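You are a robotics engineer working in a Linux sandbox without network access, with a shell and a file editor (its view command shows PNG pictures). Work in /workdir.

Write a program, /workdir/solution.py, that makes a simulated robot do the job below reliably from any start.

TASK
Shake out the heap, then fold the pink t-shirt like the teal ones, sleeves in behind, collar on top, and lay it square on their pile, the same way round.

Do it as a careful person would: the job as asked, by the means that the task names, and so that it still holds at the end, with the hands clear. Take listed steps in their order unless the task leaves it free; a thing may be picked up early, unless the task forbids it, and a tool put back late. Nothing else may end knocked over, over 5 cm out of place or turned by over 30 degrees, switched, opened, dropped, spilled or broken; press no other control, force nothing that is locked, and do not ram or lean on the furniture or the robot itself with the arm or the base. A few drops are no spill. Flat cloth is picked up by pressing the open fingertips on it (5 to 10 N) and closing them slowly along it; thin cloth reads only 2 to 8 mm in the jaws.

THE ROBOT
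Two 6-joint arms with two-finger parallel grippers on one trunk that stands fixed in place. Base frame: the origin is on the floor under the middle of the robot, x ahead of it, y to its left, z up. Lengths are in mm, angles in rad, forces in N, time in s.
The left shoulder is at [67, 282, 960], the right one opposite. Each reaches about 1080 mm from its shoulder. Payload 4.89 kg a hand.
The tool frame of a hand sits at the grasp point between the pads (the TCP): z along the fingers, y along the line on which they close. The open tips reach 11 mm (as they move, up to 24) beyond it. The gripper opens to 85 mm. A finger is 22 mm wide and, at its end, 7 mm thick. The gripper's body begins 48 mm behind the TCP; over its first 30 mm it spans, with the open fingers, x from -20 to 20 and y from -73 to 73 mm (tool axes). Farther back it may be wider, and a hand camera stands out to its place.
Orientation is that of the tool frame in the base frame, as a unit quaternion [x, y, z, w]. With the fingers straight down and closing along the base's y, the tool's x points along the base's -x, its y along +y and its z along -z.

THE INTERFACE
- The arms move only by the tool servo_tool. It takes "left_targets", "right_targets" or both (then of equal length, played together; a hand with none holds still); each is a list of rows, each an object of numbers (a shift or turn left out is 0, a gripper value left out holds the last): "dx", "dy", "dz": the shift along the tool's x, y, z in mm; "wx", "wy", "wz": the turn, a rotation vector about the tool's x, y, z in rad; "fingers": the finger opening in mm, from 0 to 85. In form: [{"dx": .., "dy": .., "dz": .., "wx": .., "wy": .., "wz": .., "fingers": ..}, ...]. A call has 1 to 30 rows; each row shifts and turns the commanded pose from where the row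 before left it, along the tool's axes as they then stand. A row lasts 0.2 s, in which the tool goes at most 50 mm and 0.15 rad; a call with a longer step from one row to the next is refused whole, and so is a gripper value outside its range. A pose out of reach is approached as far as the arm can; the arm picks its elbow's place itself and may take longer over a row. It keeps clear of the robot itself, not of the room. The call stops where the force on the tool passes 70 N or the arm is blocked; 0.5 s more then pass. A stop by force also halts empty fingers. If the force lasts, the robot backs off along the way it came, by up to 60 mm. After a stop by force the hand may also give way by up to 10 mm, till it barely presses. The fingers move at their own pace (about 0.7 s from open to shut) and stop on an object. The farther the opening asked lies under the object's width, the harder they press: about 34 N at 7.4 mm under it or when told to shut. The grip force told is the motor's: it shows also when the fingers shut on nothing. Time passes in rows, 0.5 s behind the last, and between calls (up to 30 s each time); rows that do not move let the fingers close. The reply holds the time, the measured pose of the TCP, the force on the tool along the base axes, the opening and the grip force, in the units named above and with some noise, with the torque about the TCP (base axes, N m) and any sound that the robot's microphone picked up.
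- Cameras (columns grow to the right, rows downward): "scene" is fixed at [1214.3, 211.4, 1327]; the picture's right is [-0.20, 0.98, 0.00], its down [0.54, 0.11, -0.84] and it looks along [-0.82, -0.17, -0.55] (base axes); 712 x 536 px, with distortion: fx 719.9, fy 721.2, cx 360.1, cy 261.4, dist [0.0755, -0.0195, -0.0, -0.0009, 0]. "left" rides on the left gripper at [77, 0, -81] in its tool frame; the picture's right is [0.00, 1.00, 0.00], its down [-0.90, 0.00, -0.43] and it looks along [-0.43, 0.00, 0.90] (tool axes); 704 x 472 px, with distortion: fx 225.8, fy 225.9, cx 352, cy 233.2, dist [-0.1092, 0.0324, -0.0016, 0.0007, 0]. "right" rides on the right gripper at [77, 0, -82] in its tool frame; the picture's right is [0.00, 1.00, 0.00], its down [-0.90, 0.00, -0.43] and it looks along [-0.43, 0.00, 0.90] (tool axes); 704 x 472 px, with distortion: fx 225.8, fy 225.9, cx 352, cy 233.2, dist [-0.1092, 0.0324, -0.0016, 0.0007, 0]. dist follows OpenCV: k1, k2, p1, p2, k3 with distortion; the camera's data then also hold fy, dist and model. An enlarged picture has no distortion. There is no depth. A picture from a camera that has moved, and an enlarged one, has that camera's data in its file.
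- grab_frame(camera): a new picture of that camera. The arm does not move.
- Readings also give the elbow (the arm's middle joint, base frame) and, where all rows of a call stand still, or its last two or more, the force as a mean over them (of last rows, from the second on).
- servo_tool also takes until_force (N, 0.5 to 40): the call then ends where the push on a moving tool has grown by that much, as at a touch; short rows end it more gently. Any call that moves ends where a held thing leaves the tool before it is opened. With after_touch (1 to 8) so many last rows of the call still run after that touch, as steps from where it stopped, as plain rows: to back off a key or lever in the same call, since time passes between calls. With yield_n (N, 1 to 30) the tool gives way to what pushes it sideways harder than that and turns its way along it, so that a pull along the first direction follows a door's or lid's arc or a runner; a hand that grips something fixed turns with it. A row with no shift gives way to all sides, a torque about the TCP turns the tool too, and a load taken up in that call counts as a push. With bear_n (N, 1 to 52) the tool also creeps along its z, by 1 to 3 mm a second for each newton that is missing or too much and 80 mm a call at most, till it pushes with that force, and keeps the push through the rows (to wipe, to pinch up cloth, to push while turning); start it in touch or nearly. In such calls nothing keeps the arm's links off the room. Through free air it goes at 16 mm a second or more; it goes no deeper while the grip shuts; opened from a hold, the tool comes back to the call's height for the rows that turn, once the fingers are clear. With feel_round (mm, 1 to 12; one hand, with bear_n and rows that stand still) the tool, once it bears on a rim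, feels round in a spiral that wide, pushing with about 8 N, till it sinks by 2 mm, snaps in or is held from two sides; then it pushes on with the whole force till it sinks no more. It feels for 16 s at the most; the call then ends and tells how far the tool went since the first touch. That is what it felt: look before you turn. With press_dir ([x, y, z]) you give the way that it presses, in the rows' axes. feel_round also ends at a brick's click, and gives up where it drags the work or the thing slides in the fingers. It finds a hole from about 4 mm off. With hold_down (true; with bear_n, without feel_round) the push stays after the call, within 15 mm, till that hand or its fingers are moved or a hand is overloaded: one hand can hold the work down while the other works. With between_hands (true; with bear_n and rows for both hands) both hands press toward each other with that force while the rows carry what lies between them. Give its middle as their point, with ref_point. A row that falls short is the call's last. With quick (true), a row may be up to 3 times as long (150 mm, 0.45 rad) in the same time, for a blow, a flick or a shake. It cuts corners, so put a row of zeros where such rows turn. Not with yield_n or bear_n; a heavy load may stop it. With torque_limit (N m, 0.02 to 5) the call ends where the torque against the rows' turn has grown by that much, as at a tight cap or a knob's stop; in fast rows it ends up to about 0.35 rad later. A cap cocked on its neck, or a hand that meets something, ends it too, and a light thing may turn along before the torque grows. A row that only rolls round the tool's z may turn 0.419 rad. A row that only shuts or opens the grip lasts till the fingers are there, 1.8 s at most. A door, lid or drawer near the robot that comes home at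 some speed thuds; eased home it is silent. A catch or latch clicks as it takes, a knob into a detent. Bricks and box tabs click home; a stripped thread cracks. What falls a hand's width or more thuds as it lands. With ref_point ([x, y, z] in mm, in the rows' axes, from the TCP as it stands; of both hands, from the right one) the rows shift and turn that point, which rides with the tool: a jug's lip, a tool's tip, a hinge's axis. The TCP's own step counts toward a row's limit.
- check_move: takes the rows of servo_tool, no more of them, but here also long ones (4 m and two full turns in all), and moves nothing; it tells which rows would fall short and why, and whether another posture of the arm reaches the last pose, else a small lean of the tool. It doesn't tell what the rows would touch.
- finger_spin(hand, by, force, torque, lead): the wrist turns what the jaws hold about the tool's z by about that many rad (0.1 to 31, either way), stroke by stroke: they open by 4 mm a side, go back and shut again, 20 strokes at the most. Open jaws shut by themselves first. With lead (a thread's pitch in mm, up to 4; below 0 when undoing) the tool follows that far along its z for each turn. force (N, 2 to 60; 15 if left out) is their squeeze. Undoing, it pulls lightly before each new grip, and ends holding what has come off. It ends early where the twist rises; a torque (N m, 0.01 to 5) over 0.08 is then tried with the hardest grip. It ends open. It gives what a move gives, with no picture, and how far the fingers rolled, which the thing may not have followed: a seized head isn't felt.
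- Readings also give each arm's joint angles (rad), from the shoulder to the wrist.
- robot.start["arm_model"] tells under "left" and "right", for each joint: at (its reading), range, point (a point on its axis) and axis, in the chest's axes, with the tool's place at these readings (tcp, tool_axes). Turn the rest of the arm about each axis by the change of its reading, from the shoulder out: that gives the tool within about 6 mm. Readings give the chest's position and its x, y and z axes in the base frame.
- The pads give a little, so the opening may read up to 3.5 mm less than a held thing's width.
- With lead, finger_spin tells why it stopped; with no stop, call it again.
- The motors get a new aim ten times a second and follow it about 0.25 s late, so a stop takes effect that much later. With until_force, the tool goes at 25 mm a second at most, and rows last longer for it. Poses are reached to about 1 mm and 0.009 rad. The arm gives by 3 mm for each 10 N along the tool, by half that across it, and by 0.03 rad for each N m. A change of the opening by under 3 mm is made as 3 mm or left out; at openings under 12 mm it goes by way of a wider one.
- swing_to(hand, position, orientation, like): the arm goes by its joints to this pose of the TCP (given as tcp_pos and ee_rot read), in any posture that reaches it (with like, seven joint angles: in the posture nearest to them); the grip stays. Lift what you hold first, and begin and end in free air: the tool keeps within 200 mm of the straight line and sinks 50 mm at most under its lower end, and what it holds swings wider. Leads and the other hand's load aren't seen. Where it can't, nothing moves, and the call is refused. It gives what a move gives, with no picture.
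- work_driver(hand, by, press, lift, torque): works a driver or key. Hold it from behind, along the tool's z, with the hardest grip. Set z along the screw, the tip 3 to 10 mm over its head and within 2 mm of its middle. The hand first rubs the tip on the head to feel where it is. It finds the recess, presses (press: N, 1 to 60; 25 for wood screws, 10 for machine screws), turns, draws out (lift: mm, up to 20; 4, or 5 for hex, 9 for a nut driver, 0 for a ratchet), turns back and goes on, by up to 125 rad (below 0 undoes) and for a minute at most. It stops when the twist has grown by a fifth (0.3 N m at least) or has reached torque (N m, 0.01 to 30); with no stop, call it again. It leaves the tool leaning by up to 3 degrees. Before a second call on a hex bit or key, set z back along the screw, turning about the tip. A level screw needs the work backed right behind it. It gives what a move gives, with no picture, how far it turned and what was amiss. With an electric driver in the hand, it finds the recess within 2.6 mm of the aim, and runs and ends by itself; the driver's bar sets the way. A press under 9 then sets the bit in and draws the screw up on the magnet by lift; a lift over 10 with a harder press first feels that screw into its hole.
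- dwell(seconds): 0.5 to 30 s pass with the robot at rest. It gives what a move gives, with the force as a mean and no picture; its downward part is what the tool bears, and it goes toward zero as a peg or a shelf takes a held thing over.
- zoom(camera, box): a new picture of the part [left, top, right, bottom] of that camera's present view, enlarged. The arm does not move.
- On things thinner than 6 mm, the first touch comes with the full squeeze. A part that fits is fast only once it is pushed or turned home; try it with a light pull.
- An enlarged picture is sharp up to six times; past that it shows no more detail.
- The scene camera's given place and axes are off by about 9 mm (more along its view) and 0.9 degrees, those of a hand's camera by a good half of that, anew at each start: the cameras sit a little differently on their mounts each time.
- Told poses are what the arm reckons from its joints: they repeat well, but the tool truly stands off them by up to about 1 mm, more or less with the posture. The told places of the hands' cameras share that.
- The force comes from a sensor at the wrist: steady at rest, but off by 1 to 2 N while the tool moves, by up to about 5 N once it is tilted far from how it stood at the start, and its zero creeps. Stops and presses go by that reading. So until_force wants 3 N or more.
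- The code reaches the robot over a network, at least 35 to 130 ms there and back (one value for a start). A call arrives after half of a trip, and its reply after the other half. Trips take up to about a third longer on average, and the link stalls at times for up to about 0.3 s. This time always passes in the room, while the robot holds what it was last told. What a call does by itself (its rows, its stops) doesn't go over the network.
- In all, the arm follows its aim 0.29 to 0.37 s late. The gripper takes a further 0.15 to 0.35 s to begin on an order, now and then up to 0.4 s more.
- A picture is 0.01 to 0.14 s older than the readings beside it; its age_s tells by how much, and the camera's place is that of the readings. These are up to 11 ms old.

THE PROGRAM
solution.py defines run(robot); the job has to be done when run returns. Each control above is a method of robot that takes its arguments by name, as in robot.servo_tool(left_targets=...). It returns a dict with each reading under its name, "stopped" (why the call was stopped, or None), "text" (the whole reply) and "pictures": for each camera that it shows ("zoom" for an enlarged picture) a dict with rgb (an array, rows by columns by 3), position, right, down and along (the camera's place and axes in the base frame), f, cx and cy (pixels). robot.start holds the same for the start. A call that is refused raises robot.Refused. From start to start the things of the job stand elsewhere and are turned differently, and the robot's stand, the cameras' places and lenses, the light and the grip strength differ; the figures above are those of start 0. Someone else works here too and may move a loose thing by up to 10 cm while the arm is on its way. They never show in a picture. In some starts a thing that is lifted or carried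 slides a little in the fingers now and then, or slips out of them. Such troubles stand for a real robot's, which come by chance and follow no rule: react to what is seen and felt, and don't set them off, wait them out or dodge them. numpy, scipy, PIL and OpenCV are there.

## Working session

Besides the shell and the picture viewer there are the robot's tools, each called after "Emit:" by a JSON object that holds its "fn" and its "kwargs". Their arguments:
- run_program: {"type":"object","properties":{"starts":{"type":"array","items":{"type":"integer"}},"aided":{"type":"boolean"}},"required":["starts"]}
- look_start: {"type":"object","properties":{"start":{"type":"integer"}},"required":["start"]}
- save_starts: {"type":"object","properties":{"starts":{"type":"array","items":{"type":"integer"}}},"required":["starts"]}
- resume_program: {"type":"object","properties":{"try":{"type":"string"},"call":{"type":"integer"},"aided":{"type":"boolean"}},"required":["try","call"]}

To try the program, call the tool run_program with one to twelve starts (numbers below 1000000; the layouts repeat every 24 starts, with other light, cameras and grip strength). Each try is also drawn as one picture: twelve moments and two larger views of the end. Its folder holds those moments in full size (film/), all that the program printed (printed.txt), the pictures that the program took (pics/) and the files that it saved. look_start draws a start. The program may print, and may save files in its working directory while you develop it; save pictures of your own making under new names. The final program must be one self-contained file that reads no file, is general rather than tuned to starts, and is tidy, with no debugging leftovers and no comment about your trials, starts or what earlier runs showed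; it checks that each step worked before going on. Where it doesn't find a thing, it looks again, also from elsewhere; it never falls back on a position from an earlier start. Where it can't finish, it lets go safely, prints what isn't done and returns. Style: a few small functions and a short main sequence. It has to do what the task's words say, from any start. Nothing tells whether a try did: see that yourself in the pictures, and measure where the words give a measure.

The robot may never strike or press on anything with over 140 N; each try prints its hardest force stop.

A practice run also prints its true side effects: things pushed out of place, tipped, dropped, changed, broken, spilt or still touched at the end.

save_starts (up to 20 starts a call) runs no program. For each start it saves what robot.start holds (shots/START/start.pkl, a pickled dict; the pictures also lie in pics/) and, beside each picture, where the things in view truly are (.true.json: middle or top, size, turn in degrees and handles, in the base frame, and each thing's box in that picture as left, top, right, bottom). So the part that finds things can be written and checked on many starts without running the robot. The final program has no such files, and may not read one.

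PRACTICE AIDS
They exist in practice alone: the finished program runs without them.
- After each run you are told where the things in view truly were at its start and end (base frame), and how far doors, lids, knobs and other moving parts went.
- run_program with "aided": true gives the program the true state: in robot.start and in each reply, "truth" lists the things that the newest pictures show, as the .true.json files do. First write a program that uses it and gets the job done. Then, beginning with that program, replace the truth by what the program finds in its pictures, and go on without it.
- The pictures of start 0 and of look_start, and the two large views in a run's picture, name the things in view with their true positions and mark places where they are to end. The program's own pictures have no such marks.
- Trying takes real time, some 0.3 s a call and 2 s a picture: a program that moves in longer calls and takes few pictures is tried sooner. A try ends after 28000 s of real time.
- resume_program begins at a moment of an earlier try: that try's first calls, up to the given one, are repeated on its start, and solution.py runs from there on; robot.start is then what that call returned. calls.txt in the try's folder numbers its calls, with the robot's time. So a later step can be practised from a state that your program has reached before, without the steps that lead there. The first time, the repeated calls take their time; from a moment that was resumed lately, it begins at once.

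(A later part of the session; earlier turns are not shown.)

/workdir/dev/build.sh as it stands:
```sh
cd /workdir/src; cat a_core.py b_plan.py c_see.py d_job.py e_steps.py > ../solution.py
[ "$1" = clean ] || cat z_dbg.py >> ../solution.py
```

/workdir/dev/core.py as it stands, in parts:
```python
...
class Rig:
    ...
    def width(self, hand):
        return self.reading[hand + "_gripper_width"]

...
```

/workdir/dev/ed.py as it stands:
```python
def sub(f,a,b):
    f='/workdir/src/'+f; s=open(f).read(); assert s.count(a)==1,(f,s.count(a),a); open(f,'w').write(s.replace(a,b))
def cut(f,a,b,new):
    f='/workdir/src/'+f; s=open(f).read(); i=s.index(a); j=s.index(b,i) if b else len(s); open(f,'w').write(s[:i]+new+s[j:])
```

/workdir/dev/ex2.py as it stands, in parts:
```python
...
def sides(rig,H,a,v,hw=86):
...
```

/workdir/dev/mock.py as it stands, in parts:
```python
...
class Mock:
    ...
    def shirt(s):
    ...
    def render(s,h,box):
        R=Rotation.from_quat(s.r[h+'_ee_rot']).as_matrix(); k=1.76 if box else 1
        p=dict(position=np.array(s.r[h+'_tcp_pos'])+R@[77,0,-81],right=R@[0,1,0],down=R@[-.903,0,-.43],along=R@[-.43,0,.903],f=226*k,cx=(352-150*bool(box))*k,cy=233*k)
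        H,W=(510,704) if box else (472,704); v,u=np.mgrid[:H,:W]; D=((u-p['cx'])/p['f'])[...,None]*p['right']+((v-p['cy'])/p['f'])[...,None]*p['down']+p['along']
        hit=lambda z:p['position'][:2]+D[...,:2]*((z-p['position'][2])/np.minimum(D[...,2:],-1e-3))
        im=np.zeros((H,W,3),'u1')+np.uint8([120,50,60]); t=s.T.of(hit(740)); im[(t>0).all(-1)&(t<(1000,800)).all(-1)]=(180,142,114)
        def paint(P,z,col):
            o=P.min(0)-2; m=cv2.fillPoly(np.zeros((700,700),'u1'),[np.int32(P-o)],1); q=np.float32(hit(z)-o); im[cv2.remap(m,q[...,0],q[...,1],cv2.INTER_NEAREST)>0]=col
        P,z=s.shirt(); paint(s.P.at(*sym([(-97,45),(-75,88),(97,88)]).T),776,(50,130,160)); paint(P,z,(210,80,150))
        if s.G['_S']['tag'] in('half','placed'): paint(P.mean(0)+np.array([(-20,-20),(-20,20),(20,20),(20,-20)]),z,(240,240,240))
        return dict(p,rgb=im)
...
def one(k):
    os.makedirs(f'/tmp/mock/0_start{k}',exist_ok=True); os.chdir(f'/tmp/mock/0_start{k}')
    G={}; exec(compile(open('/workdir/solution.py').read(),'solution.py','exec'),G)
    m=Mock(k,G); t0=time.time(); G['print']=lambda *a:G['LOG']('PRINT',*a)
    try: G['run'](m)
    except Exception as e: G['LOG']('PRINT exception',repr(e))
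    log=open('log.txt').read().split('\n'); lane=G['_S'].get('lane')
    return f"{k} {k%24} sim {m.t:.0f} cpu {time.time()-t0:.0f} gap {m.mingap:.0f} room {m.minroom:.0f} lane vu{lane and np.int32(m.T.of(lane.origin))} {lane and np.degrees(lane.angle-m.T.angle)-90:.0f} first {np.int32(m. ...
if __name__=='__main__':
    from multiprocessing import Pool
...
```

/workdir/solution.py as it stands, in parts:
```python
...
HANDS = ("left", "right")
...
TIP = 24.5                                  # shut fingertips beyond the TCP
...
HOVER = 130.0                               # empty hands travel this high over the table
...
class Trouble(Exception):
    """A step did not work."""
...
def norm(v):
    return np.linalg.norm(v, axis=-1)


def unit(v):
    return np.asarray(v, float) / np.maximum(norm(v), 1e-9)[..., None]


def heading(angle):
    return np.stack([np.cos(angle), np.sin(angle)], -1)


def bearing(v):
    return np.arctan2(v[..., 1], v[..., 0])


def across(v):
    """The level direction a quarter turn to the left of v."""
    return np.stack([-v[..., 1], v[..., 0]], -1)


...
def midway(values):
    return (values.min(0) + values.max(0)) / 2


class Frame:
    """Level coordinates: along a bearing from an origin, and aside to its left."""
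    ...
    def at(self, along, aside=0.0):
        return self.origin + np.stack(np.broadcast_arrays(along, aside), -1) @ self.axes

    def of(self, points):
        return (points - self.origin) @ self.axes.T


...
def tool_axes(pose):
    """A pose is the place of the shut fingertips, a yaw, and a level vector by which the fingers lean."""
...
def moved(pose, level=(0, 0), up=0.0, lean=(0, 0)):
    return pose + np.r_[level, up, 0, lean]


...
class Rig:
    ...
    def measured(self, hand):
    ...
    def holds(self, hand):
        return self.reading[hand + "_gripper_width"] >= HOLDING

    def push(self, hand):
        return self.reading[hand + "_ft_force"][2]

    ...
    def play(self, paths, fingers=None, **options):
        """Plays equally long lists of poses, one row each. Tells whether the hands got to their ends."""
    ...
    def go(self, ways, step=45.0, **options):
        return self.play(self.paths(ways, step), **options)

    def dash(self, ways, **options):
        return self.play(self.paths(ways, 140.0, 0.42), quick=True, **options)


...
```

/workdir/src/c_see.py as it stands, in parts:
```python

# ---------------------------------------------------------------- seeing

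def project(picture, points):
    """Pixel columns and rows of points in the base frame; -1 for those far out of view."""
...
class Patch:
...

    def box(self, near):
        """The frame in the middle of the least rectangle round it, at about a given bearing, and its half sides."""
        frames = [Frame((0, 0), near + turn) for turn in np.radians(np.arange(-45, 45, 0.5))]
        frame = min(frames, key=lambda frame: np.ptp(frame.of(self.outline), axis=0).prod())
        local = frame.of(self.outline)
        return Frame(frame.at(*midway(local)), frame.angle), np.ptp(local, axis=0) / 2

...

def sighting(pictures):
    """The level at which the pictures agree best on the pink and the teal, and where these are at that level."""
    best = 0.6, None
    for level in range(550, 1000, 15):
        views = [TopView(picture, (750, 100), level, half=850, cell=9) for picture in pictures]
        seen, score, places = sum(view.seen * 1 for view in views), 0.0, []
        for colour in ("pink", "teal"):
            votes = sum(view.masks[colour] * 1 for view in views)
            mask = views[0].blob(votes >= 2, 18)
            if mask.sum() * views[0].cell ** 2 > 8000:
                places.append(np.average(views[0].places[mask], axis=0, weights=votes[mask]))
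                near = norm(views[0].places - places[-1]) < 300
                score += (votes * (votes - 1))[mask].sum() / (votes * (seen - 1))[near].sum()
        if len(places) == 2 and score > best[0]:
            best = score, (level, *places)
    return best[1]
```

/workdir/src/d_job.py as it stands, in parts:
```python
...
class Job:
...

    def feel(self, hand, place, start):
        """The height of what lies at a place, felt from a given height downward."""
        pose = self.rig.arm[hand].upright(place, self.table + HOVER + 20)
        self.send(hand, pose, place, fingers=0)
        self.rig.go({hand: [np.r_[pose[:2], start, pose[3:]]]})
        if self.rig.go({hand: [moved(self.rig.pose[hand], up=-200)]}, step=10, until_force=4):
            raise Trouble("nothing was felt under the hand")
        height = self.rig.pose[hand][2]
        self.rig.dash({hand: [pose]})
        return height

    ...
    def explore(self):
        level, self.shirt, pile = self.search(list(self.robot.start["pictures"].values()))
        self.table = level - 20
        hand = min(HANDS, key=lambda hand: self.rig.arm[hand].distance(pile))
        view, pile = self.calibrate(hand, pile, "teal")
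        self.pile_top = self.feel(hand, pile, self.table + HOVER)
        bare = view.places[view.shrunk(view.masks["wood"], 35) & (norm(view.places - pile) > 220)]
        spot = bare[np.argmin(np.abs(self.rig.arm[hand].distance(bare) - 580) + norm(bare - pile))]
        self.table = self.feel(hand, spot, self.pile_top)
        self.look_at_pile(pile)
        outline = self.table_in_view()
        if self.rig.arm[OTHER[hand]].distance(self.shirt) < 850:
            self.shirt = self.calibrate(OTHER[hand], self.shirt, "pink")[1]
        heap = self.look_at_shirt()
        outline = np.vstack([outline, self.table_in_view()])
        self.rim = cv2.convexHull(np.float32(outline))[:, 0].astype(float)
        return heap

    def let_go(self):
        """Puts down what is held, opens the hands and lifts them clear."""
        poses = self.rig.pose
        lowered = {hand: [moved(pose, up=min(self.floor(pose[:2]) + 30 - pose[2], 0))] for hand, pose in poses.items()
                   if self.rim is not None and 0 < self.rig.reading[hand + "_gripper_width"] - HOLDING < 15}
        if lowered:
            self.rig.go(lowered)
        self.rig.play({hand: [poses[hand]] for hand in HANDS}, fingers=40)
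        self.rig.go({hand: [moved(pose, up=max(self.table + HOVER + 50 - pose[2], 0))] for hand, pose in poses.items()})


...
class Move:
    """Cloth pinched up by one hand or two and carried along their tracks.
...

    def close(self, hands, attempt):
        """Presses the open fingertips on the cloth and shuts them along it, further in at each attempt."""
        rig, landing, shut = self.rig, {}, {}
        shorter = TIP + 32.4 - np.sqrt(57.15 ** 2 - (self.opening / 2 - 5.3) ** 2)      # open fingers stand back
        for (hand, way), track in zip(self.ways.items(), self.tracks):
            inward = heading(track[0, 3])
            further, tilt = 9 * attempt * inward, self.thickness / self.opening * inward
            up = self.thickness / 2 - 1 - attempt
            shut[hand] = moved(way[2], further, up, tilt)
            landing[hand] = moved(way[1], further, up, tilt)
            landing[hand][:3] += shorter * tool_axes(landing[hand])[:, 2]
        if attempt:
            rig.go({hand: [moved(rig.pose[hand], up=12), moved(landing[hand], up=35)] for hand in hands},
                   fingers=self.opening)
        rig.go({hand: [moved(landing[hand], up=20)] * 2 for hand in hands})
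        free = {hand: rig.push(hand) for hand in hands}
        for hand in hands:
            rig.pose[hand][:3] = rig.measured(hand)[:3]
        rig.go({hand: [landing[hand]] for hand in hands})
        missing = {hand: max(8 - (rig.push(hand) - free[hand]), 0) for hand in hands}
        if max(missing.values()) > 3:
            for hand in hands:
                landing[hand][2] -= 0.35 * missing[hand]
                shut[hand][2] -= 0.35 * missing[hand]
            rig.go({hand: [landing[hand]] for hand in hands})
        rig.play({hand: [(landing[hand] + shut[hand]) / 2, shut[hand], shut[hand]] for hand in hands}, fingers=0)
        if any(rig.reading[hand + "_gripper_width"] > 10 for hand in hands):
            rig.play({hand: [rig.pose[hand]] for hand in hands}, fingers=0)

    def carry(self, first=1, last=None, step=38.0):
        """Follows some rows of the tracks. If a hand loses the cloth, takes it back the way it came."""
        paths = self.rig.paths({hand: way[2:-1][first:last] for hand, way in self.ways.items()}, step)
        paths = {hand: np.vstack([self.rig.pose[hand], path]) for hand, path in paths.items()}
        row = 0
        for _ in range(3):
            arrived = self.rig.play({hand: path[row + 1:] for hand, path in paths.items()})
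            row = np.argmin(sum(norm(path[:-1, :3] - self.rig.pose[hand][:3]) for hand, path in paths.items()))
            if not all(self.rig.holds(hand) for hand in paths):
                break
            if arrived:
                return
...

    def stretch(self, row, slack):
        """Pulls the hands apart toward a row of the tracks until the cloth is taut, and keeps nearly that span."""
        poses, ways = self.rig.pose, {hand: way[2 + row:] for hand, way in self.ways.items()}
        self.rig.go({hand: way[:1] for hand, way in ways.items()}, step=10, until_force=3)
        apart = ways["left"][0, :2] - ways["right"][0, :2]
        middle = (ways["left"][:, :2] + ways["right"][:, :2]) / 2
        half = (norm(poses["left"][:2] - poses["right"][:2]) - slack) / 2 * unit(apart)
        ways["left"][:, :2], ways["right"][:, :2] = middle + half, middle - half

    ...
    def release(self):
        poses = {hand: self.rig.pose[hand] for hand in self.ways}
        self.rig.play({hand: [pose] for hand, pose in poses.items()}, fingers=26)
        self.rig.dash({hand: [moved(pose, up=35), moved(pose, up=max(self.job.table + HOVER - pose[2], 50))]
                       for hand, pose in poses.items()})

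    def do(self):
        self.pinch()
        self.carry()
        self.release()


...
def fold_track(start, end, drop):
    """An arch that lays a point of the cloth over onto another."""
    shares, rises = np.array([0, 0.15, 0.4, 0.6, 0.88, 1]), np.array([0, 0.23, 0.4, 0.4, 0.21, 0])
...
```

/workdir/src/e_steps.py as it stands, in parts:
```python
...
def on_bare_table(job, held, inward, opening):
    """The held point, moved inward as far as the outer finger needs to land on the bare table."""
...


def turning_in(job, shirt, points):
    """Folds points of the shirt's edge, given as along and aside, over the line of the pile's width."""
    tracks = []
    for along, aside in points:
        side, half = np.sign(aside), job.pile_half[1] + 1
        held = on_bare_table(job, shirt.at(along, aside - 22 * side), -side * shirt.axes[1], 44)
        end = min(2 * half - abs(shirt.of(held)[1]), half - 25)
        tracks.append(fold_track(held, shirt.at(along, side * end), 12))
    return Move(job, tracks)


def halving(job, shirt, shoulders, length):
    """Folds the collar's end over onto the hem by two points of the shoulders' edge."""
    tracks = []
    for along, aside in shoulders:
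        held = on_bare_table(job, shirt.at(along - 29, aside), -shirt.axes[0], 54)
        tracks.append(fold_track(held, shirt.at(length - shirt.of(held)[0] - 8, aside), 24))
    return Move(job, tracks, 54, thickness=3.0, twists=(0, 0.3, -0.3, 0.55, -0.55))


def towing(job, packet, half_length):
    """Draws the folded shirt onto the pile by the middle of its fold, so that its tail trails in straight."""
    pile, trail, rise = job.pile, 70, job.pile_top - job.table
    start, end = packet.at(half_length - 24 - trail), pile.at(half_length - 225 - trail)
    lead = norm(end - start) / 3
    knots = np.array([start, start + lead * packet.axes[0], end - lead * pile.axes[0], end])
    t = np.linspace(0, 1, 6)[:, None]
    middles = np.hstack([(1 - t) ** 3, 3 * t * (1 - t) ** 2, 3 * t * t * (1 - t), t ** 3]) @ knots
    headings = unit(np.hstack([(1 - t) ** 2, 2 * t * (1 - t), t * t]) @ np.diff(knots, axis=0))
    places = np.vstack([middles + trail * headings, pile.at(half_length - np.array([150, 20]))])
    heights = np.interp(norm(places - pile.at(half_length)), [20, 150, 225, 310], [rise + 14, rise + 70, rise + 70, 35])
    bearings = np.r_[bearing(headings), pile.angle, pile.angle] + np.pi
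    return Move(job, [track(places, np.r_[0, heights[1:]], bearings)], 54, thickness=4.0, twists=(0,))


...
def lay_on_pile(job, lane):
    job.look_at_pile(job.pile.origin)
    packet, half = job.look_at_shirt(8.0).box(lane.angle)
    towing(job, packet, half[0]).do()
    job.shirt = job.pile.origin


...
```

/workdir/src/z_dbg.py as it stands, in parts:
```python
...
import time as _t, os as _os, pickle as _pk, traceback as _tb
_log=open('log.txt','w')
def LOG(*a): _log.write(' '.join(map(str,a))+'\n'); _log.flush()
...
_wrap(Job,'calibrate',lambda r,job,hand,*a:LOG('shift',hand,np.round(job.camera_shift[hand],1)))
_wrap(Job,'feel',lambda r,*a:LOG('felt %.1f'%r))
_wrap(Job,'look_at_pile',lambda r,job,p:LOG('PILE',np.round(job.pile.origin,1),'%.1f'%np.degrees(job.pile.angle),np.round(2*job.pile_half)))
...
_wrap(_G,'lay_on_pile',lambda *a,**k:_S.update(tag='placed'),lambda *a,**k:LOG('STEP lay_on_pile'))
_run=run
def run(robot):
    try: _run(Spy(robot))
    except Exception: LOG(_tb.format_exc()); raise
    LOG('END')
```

```bash
cd /workdir; python3 - <<'EOF'
exec(open('dev/ed.py').read())
cut('c_see.py','    def box(self, near):','\n\ndef sighting','''    def extent(self, angle):
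        """The frame in the middle of the rectangle round it at a given bearing, and its half sides."""
        frame = Frame((0, 0), angle)
        local = frame.of(self.outline)
        return Frame(frame.at(*midway(local)), angle), np.ptp(local, axis=0) / 2

    def box(self, near):
        """The least rectangle round it at about a given bearing."""
        return min(map(self.extent, near + np.radians(np.arange(-45, 45, 0.5))), key=lambda box: box[1].prod())

    def folded_box(self):
        """The rectangle round a folded shirt, heading away from the collar.

        The print runs across the chest, and the sloping shoulders leave the collar's end emptier than the fold's.
        """
        if not self.shows_print:
            raise Trouble("no print shows on the folded shirt")
        frame, half = self.extent(bearing(np.linalg.eigh(np.cov(self.print.T))[1][:, 0]))
        along = frame.of(self.points)[:, 0]
        turned = (along < 25 - half[0]).sum() > (along > half[0] - 25).sum()
        return Frame(frame.origin, frame.angle + np.pi * turned), half
''')
# soft pile
sub('d_job.py','''    def feel(self, hand, place, start):
        """The height of what lies at a place, felt from a given height downward."""''','''    def feel(self, hand, place, start, give=0.0):
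        """The height of what lies at a place, felt from a given height downward. It gives by so many mm per N."""''')
sub('d_job.py','''        height = self.rig.pose[hand][2]
''','''        height = self.rig.pose[hand][2] + give * max(self.rig.push(hand), 0)
''')
sub('d_job.py','self.feel(hand, pile, self.table + HOVER)','self.feel(hand, pile, self.table + HOVER, give=3.5)')
sub('d_job.py','''        self.rig.play({hand: [poses[hand]] for hand in HANDS}, fingers=40)''','''        self.rig.go({hand: [poses[hand]] for hand in HANDS}, fingers=40)''')
cut('d_job.py','    def close(self, hands, attempt):','    def stretch(','''    def close(self, hands, attempt):
        """Presses the open fingertips on the cloth and shuts them along it, further in at each attempt."""
        rig, landing, shut = self.rig, {}, {}
        shorter = TIP + 32.4 - np.sqrt(57.15 ** 2 - (self.opening / 2 - 5.3) ** 2)      # open fingers stand back
        for (hand, way), track in zip(self.ways.items(), self.tracks):
            inward = heading(track[0, 3])
            further, tilt = 6 * attempt * inward, self.thickness / self.opening * inward
            up = self.thickness / 4 + 4 * norm(way[1, 4:]) - 1.3 - attempt
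            shut[hand] = moved(way[2], further, up, tilt)
            landing[hand] = moved(way[1], further, up, tilt)
            landing[hand][:3] += shorter * tool_axes(landing[hand])[:, 2]
        if attempt:
            rig.go({hand: [moved(rig.pose[hand], up=12), moved(landing[hand], up=35)] for hand in hands},
                   fingers=self.opening)
        if not rig.go({hand: [moved(landing[hand], up=20)] * 2 for hand in hands}):
            raise Trouble("a hand did not get down to the cloth")
        free = {hand: rig.push(hand) for hand in hands}
        for hand in hands:
            rig.pose[hand][:3] = rig.measured(hand)[:3]
        rig.go({hand: [moved(landing[hand], up=6), landing[hand]] for hand in hands})
        missing = {hand: max(8 - (rig.push(hand) - free[hand]), 0) for hand in hands}
        if max(missing.values()) > 3:
            for hand in hands:
                landing[hand][2] -= 0.35 * missing[hand]
                shut[hand][2] -= 0.35 * missing[hand]
            rig.go({hand: [landing[hand]] for hand in hands})
        rig.go({hand: [(landing[hand] + shut[hand]) / 2, shut[hand], shut[hand]] for hand in hands}, fingers=0)
        if any(rig.reading[hand + "_gripper_width"] > 10 for hand in hands):
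            rig.go({hand: [rig.pose[hand]] for hand in hands}, fingers=0)

    def carry(self, first=1, last=None, step=38.0):
        """Follows some rows of the tracks. If a hand loses the cloth, takes it back the way it came."""
        paths = self.rig.paths({hand: way[2:-1][first:last] for hand, way in self.ways.items()}, step)
        paths = {hand: np.vstack([self.rig.pose[hand], path]) for hand, path in paths.items()}
        row = 0
        for _ in range(3):
            arrived = self.rig.go({hand: path[row + 1:] for hand, path in paths.items()})
            row = np.argmin(sum(norm(path[:-1, :3] - self.rig.pose[hand][:3]) for hand, path in paths.items()))
            if not all(self.rig.holds(hand) for hand in paths):
                break
            if arrived:
                return
        self.rig.go({hand: np.vstack([path[row::-1], self.ways[hand][first + 1:2:-1], moved(self.ways[hand][2], up=12)])
                     for hand, path in paths.items()})
        self.release()
        raise Trouble("the cloth could not be carried all the way")

''')
sub('d_job.py','''        self.rig.play({hand: [pose] for hand, pose in poses.items()}, fingers=26)
        self.rig.dash({hand: [moved(pose, up=35), moved(pose, up=max(self.job.table + HOVER - pose[2], 50))]
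                       for hand, pose in poses.items()})''','''        self.rig.go({hand: [pose] for hand, pose in poses.items()}, fingers=26)
        self.rig.dash({hand: [moved(pose, up=35), moved(pose, up=max(self.job.table + HOVER - pose[2], 50))]
                       for hand, pose in poses.items()}, fingers=26)''')
cut('e_steps.py','def turning_in(','def halving','''def turning_in(job, shirt, points):
    """Folds points of the shirt's edge, given as along and aside, over the line of the pile's width."""
    tracks = []
    for along, aside in points:
        side, half = np.sign(aside), job.pile_half[1] + np.interp(along, [50, 250], [-6, 3])
        held = on_bare_table(job, shirt.at(along, aside - 22 * side), -side * shirt.axes[1], 44)
        end = min(2 * half - abs(shirt.of(held)[1]), half - 25)
        tracks.append(fold_track(held, shirt.at(along, side * end), 12))
    return Move(job, tracks)


''')
cut('e_steps.py','def towing(','\n\n# ------','''def towing(job, packet, half_length, asides=(0,), high=0):
    """Draws the folded shirt onto the pile by its fold, so that its tail trails in straight."""
    pile, trail, rise = job.pile, 70, job.pile_top - job.table
    start, end = packet.at(half_length - 24 - trail), pile.at(half_length - 225 - trail)
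    lead = norm(end - start) / 3
    knots = np.array([start, start + lead * packet.axes[0], end - lead * pile.axes[0], end])
    t = np.linspace(0, 1, 6)[:, None]
    middles = np.hstack([(1 - t) ** 3, 3 * t * (1 - t) ** 2, 3 * t * t * (1 - t), t ** 3]) @ knots
    headings = unit(np.hstack([(1 - t) ** 2, 2 * t * (1 - t), t * t]) @ np.diff(knots, axis=0))
    places = np.vstack([middles + trail * headings, pile.at(half_length - np.array([150, 85, 45, 16]))])
    headings = np.vstack([headings, [pile.axes[0]] * 4])
    over = [[14, 26, 42, 70, 70], [14, 62, 100, 95, 70], [14, 80, 128, 160, 120]][high]
    heights = np.interp(norm(places - pile.at(half_length)), [16, 45, 85, 150, 225, 310], [*(rise + np.array(over)), 35])
    tracks = [track(places + aside * across(headings), np.r_[0, heights[1:]], bearing(-headings)) for aside in asides]
    return Move(job, tracks, 54, thickness=4.0, twists=(0,) if len(asides) == 1 else (0, 0.3, -0.3, 0.55, -0.55))
''')
sub('e_steps.py','''    towing(job, packet, half[0]).do()
''','''    move = towing(job, packet, half[0], (58, -58), V["high2"])
    LOG("two-hand tow cost", round(move.cost, 1))
    if move.cost > 20 or not V["two"]:
        move = towing(job, packet, half[0], high=V["high1"])
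    move.do()
''')
sub('z_dbg.py','''_run=run
def run(robot):
''','''_run=run
V={}
def run(robot):
    k=int(_os.getcwd().split('start')[-1]); V.update(VARIANTS.get(k,DEFAULT)); LOG('variant',*[f'{a}={b}' for a,b in V.items()])
''')
sub('z_dbg.py','''_log=open''','''DEFAULT=dict(two=1,high1=1,high2=1)
VARIANTS={}
_log=open''')
s=open('dev/mock.py').read()
s=s.replace("paint(P,z,(210,80,150))\n","paint(s.P.at(*np.array([(-18,-65),(-18,65),(-2,65),(-2,-65)]).T),776,(240,240,240)); paint(P,z,(210,80,150))\n")
s=s.replace("paint(P.mean(0)+np.array([(-20,-20),(-20,20),(20,20),(20,-20)]),z,(240,240,240))","paint(s.G['Frame'](P.mean(0),s.G['bearing'](P[1]-P[0])).at(*np.array([(-18,-60),(-18,60),(-2,60),(-2,-60)]).T),z,(240,240,240))")
s=s.replace("('TROUBLE','PRINT')","('TROUBLE','PRINT','two-hand')")
open('dev/mock.py','w').write(s)
EOF
ls runs/011_start864/solution.py; grep -n getcwd -r dev/*.py | head -3; sh dev/build.sh; export OMP_NUM_THREADS=1; time python3 dev/mock.py $(seq 0 23)
```

```text
runs/011_start864/solution.py
dev/dbg.py:26:def start_no(): return int(_os.getcwd().split('start')[-1].split('_')[0])
dev/e3.py:25:    ROBOT=robot=Spy(robot); rig=Rig(robot); LOG(_os.getcwd()); LOG(rig.pose)
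0                     ~~~~~~~~~^^^^^^^^^^^^^^^^^^^^^^^^^^^^^^^^^^^^^^^^^^
  File "solution.py", line 1029, in new
    if after: after(r,*a,**k)
              ~~~~~^^^^^^^^^^
TypeError: <lambda>() got an unexpected keyword argument 'give'

PRINT exception TypeError("<lambda>() got an unexpected keyword argument 'give'")

1                     ~~~~~~~~~^^^^^^^^^^^^^^^^^^^^^^^^^^^^^^^^^^^^^^^^^^
  File "solution.py", line 1029, in new
    if after: after(r,*a,**k)
              ~~~~~^^^^^^^^^^
TypeError: <lambda>() got an unexpected keyword argument 'give'

PRINT exception TypeError("<lambda>() got an unexpected keyword argument 'give'")

2                     ~~~~~~~~~^^^^^^^^^^^^^^^^^^^^^^^^^^^^^^^^^^^^^^^^^^
  File "solution.py", line 1029, in new
    if after: after(r,*a,**k)
              ~~~~~^^^^^^^^^^
TypeError: <lambda>() got an unexpected keyword argument 'give'

PRINT exception TypeError("<lambda>() got an unexpected keyword argument 'give'")

3                     ~~~~~~~~~^^^^^^^^^^^^^^^^^^^^^^^^^^^^^^^^^^^^^^^^^^
  File "solution.py", line 1029, in new
    if after: after(r,*a,**k)
              ~~~~~^^^^^^^^^^
TypeError: <lambda>() got an unexpected keyword argument 'give'

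PRINT exception TypeError("<lambda>() got an unexpected keyword argument 'give'")

4                     ~~~~~~~~~^^^^^^^^^^^^^^^^^^^^^^^^^^^^^^^^^^^^^^^^^^
  File "solution.py", line 1029, in new
    if after: after(r,*a,**k)
              ~~~~~^^^^^^^^^^
TypeError: <lambda>() got an unexpected keyword argument 'give'

PRINT exception TypeError("<lambda>() got an unexpected keyword argument 'give'")

5                     ~~~~~~~~~^^^^^^^^^^^^^^^^^^^^^^^^^^^^^^^^^^^^^^^^^^
  File "solution.py", line 1029, in new
    if after: after(r,*a,**k)
              ~~~~~^^^^^^^^^^
TypeError: <lambda>() got an unexpected keyword argument 'give'

PRINT exception TypeError("<lambda>() got an unexpected keyword argument 'give'")

6                     ~~~~~~~~~^^^^^^^^^^^^^^^^^^^^^^^^^^^^^^^^^^^^^^^^^^
  File "solution.py", line 1029, in new
    if after: after(r,*a,**k)
              ~~~~~^^^^^^^^^^
TypeError: <lambda>() got an unexpected keyword argument 'give'

PRINT exception TypeError("<lambda>() got an unexpected keyword argument 'give'")

7                     ~~~~~~~~~^^^^^^^^^^^^^^^^^^^^^^^^^^^^^^^^^^^^^^^^^^
  File "solution.py", line 1029, in new
    if after: after(r,*a,**k)
              ~~~~~^^^^^^^^^^
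TypeError: <lambda>() got an unexpected keyword argument 'give'

PRINT exception TypeError("<lambda>() got an unexpected keyword argument 'give'")

8                     ~~~~~~~~~^^^^^^^^^^^^^^^^^^^^^^^^^^^^^^^^^^^^^^^^^^
  File "solution.py", line 1029, in new
    if after: after(r,*a,**k)
              ~~~~~^^^^^^^^^^
TypeError: <lambda>() got an unexpected keyword argument 'give'

PRINT exception TypeError("<lambda>() got an unexpected keyword argument 'give'")

9                     ~~~~~~~~~^^^^^^^^^^^^^^^^^^^^^^^^^^^^^^^^^^^^^^^^^^
  File "solution.py", line 1029, in new
    if after: after(r,*a,**k)
              ~~~~~^^^^^^^^^^
TypeError: <lambda>() got an unexpected keyword argument 'give'

PRINT exception TypeError("<lambda>() got an unexpected keyword argument 'give'")

10                     ~~~~~~~~~^^^^^^^^^^^^^^^^^^^^^^^^^^^^^^^^^^^^^^^^^^
  File "solution.py", line 1029, in new
    if after: after(r,*a,**k)
              ~~~~~^^^^^^^^^^
TypeError: <lambda>() got an unexpected keyword argument 'give'

PRINT exception TypeError("<lambda>() got an unexpected keyword argument 'give'")

11                     ~~~~~~~~~^^^^^^^^^^^^^^^^^^^^^^^^^^^^^^^^^^^^^^^^^^
  File "solution.py", line 1029, in new
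    if after: after(r,*a,**k)
              ~~~~~^^^^^^^^^^
TypeError: <lambda>() got an unexpected keyword argument 'give'

PRINT exception TypeError("<lambda>() got an unexpected keyword argument 'give'")

12                     ~~~~~~~~~^^^^^^^^^^^^^^^^^^^^^^^^^^^^^^^^^^^^^^^^^^
  File "solution.py", line 1029, in new
    if after: after(r,*a,**k)
              ~~~~~^^^^^^^^^^
TypeError: <lambda>() got an unexpected keyword argument 'give'

PRINT exception TypeError("<lambda>() got an unexpected keyword argument 'give'")

13                     ~~~~~~~~~^^^^^^^^^^^^^^^^^^^^^^^^^^^^^^^^^^^^^^^^^^
  File "solution.py", line 1029, in new
    if after: after(r,*a,**k)
              ~~~~~^^^^^^^^^^
TypeError: <lambda>() got an unexpected keyword argument 'give'

PRINT exception TypeError("<lambda>() got an unexpected keyword argument 'give'")

14                     ~~~~~~~~~^^^^^^^^^^^^^^^^^^^^^^^^^^^^^^^^^^^^^^^^^^
  File "solution.py", line 1029, in new
    if after: after(r,*a,**k)
              ~~~~~^^^^^^^^^^
TypeError: <lambda>() got an unexpected keyword argument 'give'

PRINT exception TypeError("<lambda>() got an unexpected keyword argument 'give'")

15                     ~~~~~~~~~^^^^^^^^^^^^^^^^^^^^^^^^^^^^^^^^^^^^^^^^^^
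  File "solution.py", line 1029, in new
    if after: after(r,*a,**k)
              ~~~~~^^^^^^^^^^
TypeError: <lambda>() got an unexpected keyword argument 'give'

PRINT exception TypeError("<lambda>() got an unexpected keyword argument 'give'")

16                     ~~~~~~~~~^^^^^^^^^^^^^^^^^^^^^^^^^^^^^^^^^^^^^^^^^^
  File "solution.py", line 1029, in new
    if after: after(r,*a,**k)
              ~~~~~^^^^^^^^^^
TypeError: <lambda>() got an unexpected keyword argument 'give'

PRINT exception TypeError("<lambda>() got an unexpected keyword argument 'give'")

17                     ~~~~~~~~~^^^^^^^^^^^^^^^^^^^^^^^^^^^^^^^^^^^^^^^^^^
  File "solution.py", line 1029, in new
    if after: after(r,*a,**k)
              ~~~~~^^^^^^^^^^
TypeError: <lambda>() got an unexpected keyword argument 'give'

PRINT exception TypeError("<lambda>() got an unexpected keyword argument 'give'")

18                     ~~~~~~~~~^^^^^^^^^^^^^^^^^^^^^^^^^^^^^^^^^^^^^^^^^^
  File "solution.py", line 1029, in new
    if after: after(r,*a,**k)
              ~~~~~^^^^^^^^^^
TypeError: <lambda>() got an unexpected keyword argument 'give'

PRINT exception TypeError("<lambda>() got an unexpected keyword argument 'give'")

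19                     ~~~~~~~~~^^^^^^^^^^^^^^^^^^^^^^^^^^^^^^^^^^^^^^^^^^
  File "solution.py", line 1029, in new
    if after: after(r,*a,**k)
              ~~~~~^^^^^^^^^^
TypeError: <lambda>() got an unexpected keyword argument 'give'

PRINT exception TypeError("<lambda>() got an unexpected keyword argument 'give'")

20                     ~~~~~~~~~^^^^^^^^^^^^^^^^^^^^^^^^^^^^^^^^^^^^^^^^^^
  File "solution.py", line 1029, in new
    if after: after(r,*a,**k)
              ~~~~~^^^^^^^^^^
TypeError: <lambda>() got an unexpected keyword argument 'give'

PRINT exception TypeError("<lambda>() got an unexpected keyword argument 'give'")

21                     ~~~~~~~~~^^^^^^^^^^^^^^^^^^^^^^^^^^^^^^^^^^^^^^^^^^
  File "solution.py", line 1029, in new
    if after: after(r,*a,**k)
              ~~~~~^^^^^^^^^^
TypeError: <lambda>() got an unexpected keyword argument 'give'

PRINT exception TypeError("<lambda>() got an unexpected keyword argument 'give'")

22                     ~~~~~~~~~^^^^^^^^^^^^^^^^^^^^^^^^^^^^^^^^^^^^^^^^^^
  File "solution.py", line 1029, in new
    if after: after(r,*a,**k)
              ~~~~~^^^^^^^^^^
TypeError: <lambda>() got an unexpected keyword argument 'give'

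PRINT exception TypeError("<lambda>() got an unexpected keyword argument 'give'")

23                     ~~~~~~~~~^^^^^^^^^^^^^^^^^^^^^^^^^^^^^^^^^^^^^^^^^^
  File "solution.py", line 1029, in new
    if after: after(r,*a,**k)
              ~~~~~^^^^^^^^^^
TypeError: <lambda>() got an unexpected keyword argument 'give'

PRINT exception TypeError("<lambda>() got an unexpected keyword argument 'give'")

real	0m50.307s
user	1m30.495s
sys	0m4.071s
```

```bash
cd /workdir; python3 - <<'EOF'
exec(open('dev/ed.py').read())
sub('z_dbg.py',"lambda r,*a:LOG('felt %.1f'%r)","lambda r,*a,**k:LOG('felt %.1f'%r)")
sub('z_dbg.py',"k=int(_os.getcwd().split('start')[-1])","k=int(_os.getcwd().split('start')[-1].split('_')[0])")
s=open('dev/mock.py').read()
s=s.replace("""f'{k} '+'\\n'.join(log[-8:])""","""f'{k} '+' '.join(log[-2:])""")
open('dev/mock.py','w').write(s)
EOF
sh dev/build.sh; export OMP_NUM_THREADS=1; time python3 dev/mock.py $(seq 0 23) | cut -c1-220
```

```text
0 0 sim 124 cpu 38 gap 27 room 23 lane vu[289   7] 7 first [307 156] 22 0.2rl 0.5rl 0.2rl 0.7l 0.0l 0.4rl 0.7rl two-hand tow cost 0.7
1 1 sim 109 cpu 37 gap 26 room 7 lane vu[211  13] 8 first [317 169] 83 1.7rl 3.7rl 0.0rl 6.1rl 2.4rl 0.0l two-hand tow cost 582.0
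2 2 sim 122 cpu 38 gap 21 room 26 lane vu[179  -2] -6 first [143  41] -21 3.7lr 2.0lr 0.0rl 0.0r 1.2r 1.7lr 3.8lr two-hand tow cost 3.8
3 3 sim 123 cpu 47 gap 24 room 11 lane vu[268  53] 23 first [170   7] -7 4.8rl 2.8rl 2.9lr 0.0l 0.0l 3.1rl 0.0l two-hand tow cost 862.0
4 4 sim 112 cpu 27 gap 21 room 13 lane vu[238   9] 4 first [160 104] -11 1.5rl 1.1rl 0.0rl 0.5rl 0.9rl 0.0l two-hand tow cost 107.8
5 5 sim 111 cpu 26 gap 27 room 23 lane vu[212   4] 3 first [150  41] -12 2.6rl 2.2rl 0.0rl 1.6rl 1.1rl 0.0l two-hand tow cost 432.3
6 6 sim 115 cpu 20 gap 12 room 31 lane vu[174  15] -8 first [153  54] -23 1.6lr 0.7rl 0.0rl 0.1rl 1.1lr 1.5lr two-hand tow cost 1.5
7 7 sim 117 cpu 39 gap -3 room 20 lane vu[181   5] -4 first [190   4] -4 1.0rl 3.4rl 1.6rl 0.0rl 4.6rl 0.2l two-hand tow cost 596.1
8 8 sim 120 cpu 27 gap 26 room 17 lane vu[195  -5] 2 first [225   0] 2 1.0rl 3.2rl 0.4rl 0.0l 0.0l 1.5rl 0.0l two-hand tow cost 624.4
9 9 sim 119 cpu 44 gap 22 room 16 lane vu[187  22] -6 first [186  42] -21 5.2lr 0.7lr 0.0rl 1.3rl 2.0rl 2.7rl two-hand tow cost 2.7
10 10 sim 113 cpu 28 gap 20 room 13 lane vu[232  -2] 3 first [148  73] -12 1.6rl 1.3rl 0.0rl 0.4rl 1.5rl 3.7rl two-hand tow cost 3.7
11 11 sim 124 cpu 44 gap 30 room 23 lane vu[458 130] 63 first [458 130] 63 0.6rl 0.5rl 0.2rl 0.0l 0.0l 0.6rl 0.0l two-hand tow cost 790.6
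12 12 sim 115 cpu 33 gap 24 room 18 lane vu[181   4] -5 first [181   4] -5 1.1lr 2.0lr 0.0rl 1.5rl 1.0lr 3.2rl two-hand tow cost 3.2
13 13 sim 110 cpu 35 gap 15 room 18 lane vu[209   6] 2 first [148  75] -13 2.7rl 2.5rl 0.0rl 1.6rl 1.1rl 0.0l two-hand tow cost 440.6
14 14 sim 111 cpu 26 gap 22 room 11 lane vu[228 -12] 1 first [147  25] -14 2.3rl 2.7rl 0.0rl 2.5rl 2.0rl 0.0l two-hand tow cost 208.8
15 15 sim 116 cpu 30 gap 1 room 2 lane vu[201  -2] 2 first [129  58] -28 11.0lr 1.4lr 0.0rl 2.3rl 2.0lr 3.2lr two-hand tow cost 3.2
16 16 sim 117 cpu 19 gap 26 room 25 lane vu[208  -4] 0 first [194  28] -15 1.1lr 0.7lr 0.0rl 0.1rl 1.0rl 2.9lr two-hand tow cost 2.9
17 17 sim 118 cpu 19 gap 10 room 15 lane vu[306   0] 3 first [306   0] 3 0.6lr 0.7lr 0.0rl 4.0lr 0.7lr 1.1lr two-hand tow cost 1.1
18 18 sim 119 cpu 32 gap 23 room 13 lane vu[236  26] 17 first [322 142] 77 2.5rl 4.3rl 0.2rl 1.9l 1.2l 2.9rl 0.0l two-hand tow cost 966.1
19 19 sim 111 cpu 20 gap 24 room 32 lane vu[178   8] -6 first [187   7] -6 1.5rl 1.7rl 0.0rl 0.0rl 1.1rl 0.0l two-hand tow cost 108.5
20 20 sim 114 cpu 14 gap 21 room 27 lane vu[228   5] 2 first [228   5] 2 0.5rl 0.2rl 0.0rl 0.0rl 0.9rl 2.7rl two-hand tow cost 2.7
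21 21 sim 120 cpu 25 gap 22 room 4 lane vu[191  12] -4 first [148  38] -19 7.4lr 1.2lr 0.0rl 3.0rl 3.6rl 3.2lr two-hand tow cost 3.2
22 22 sim 124 cpu 25 gap 33 room 10 lane vu[382 105] 51 first [342 172] 81 1.0rl 0.7rl 0.3rl 0.2l 0.0l 0.6rl 0.0l two-hand tow cost 846.8
23 23 sim 117 cpu 23 gap 23 room 18 lane vu[230  -2] 1 first [174  27] -14 3.8lr 1.0lr 0.0rl 1.5rl 2.2lr 2.8lr two-hand tow cost 2.8
real	6m5.875s
user	10m38.222s
sys	0m35.616s
```

```bash
cd /workdir; python3 - <<'EOF'
exec(open('dev/ed.py').read())
sub('z_dbg.py',"VARIANTS={}","VARIANTS={888+k:dict(DEFAULT,**v) for k,v in {5:dict(high1=0),8:dict(high1=0),13:dict(high1=2),16:dict(high2=2)}.items()}")
EOF
sh dev/build.sh; python3 -c "import ast;ast.parse(open('solution.py').read())"
```

```text
(no output)
```

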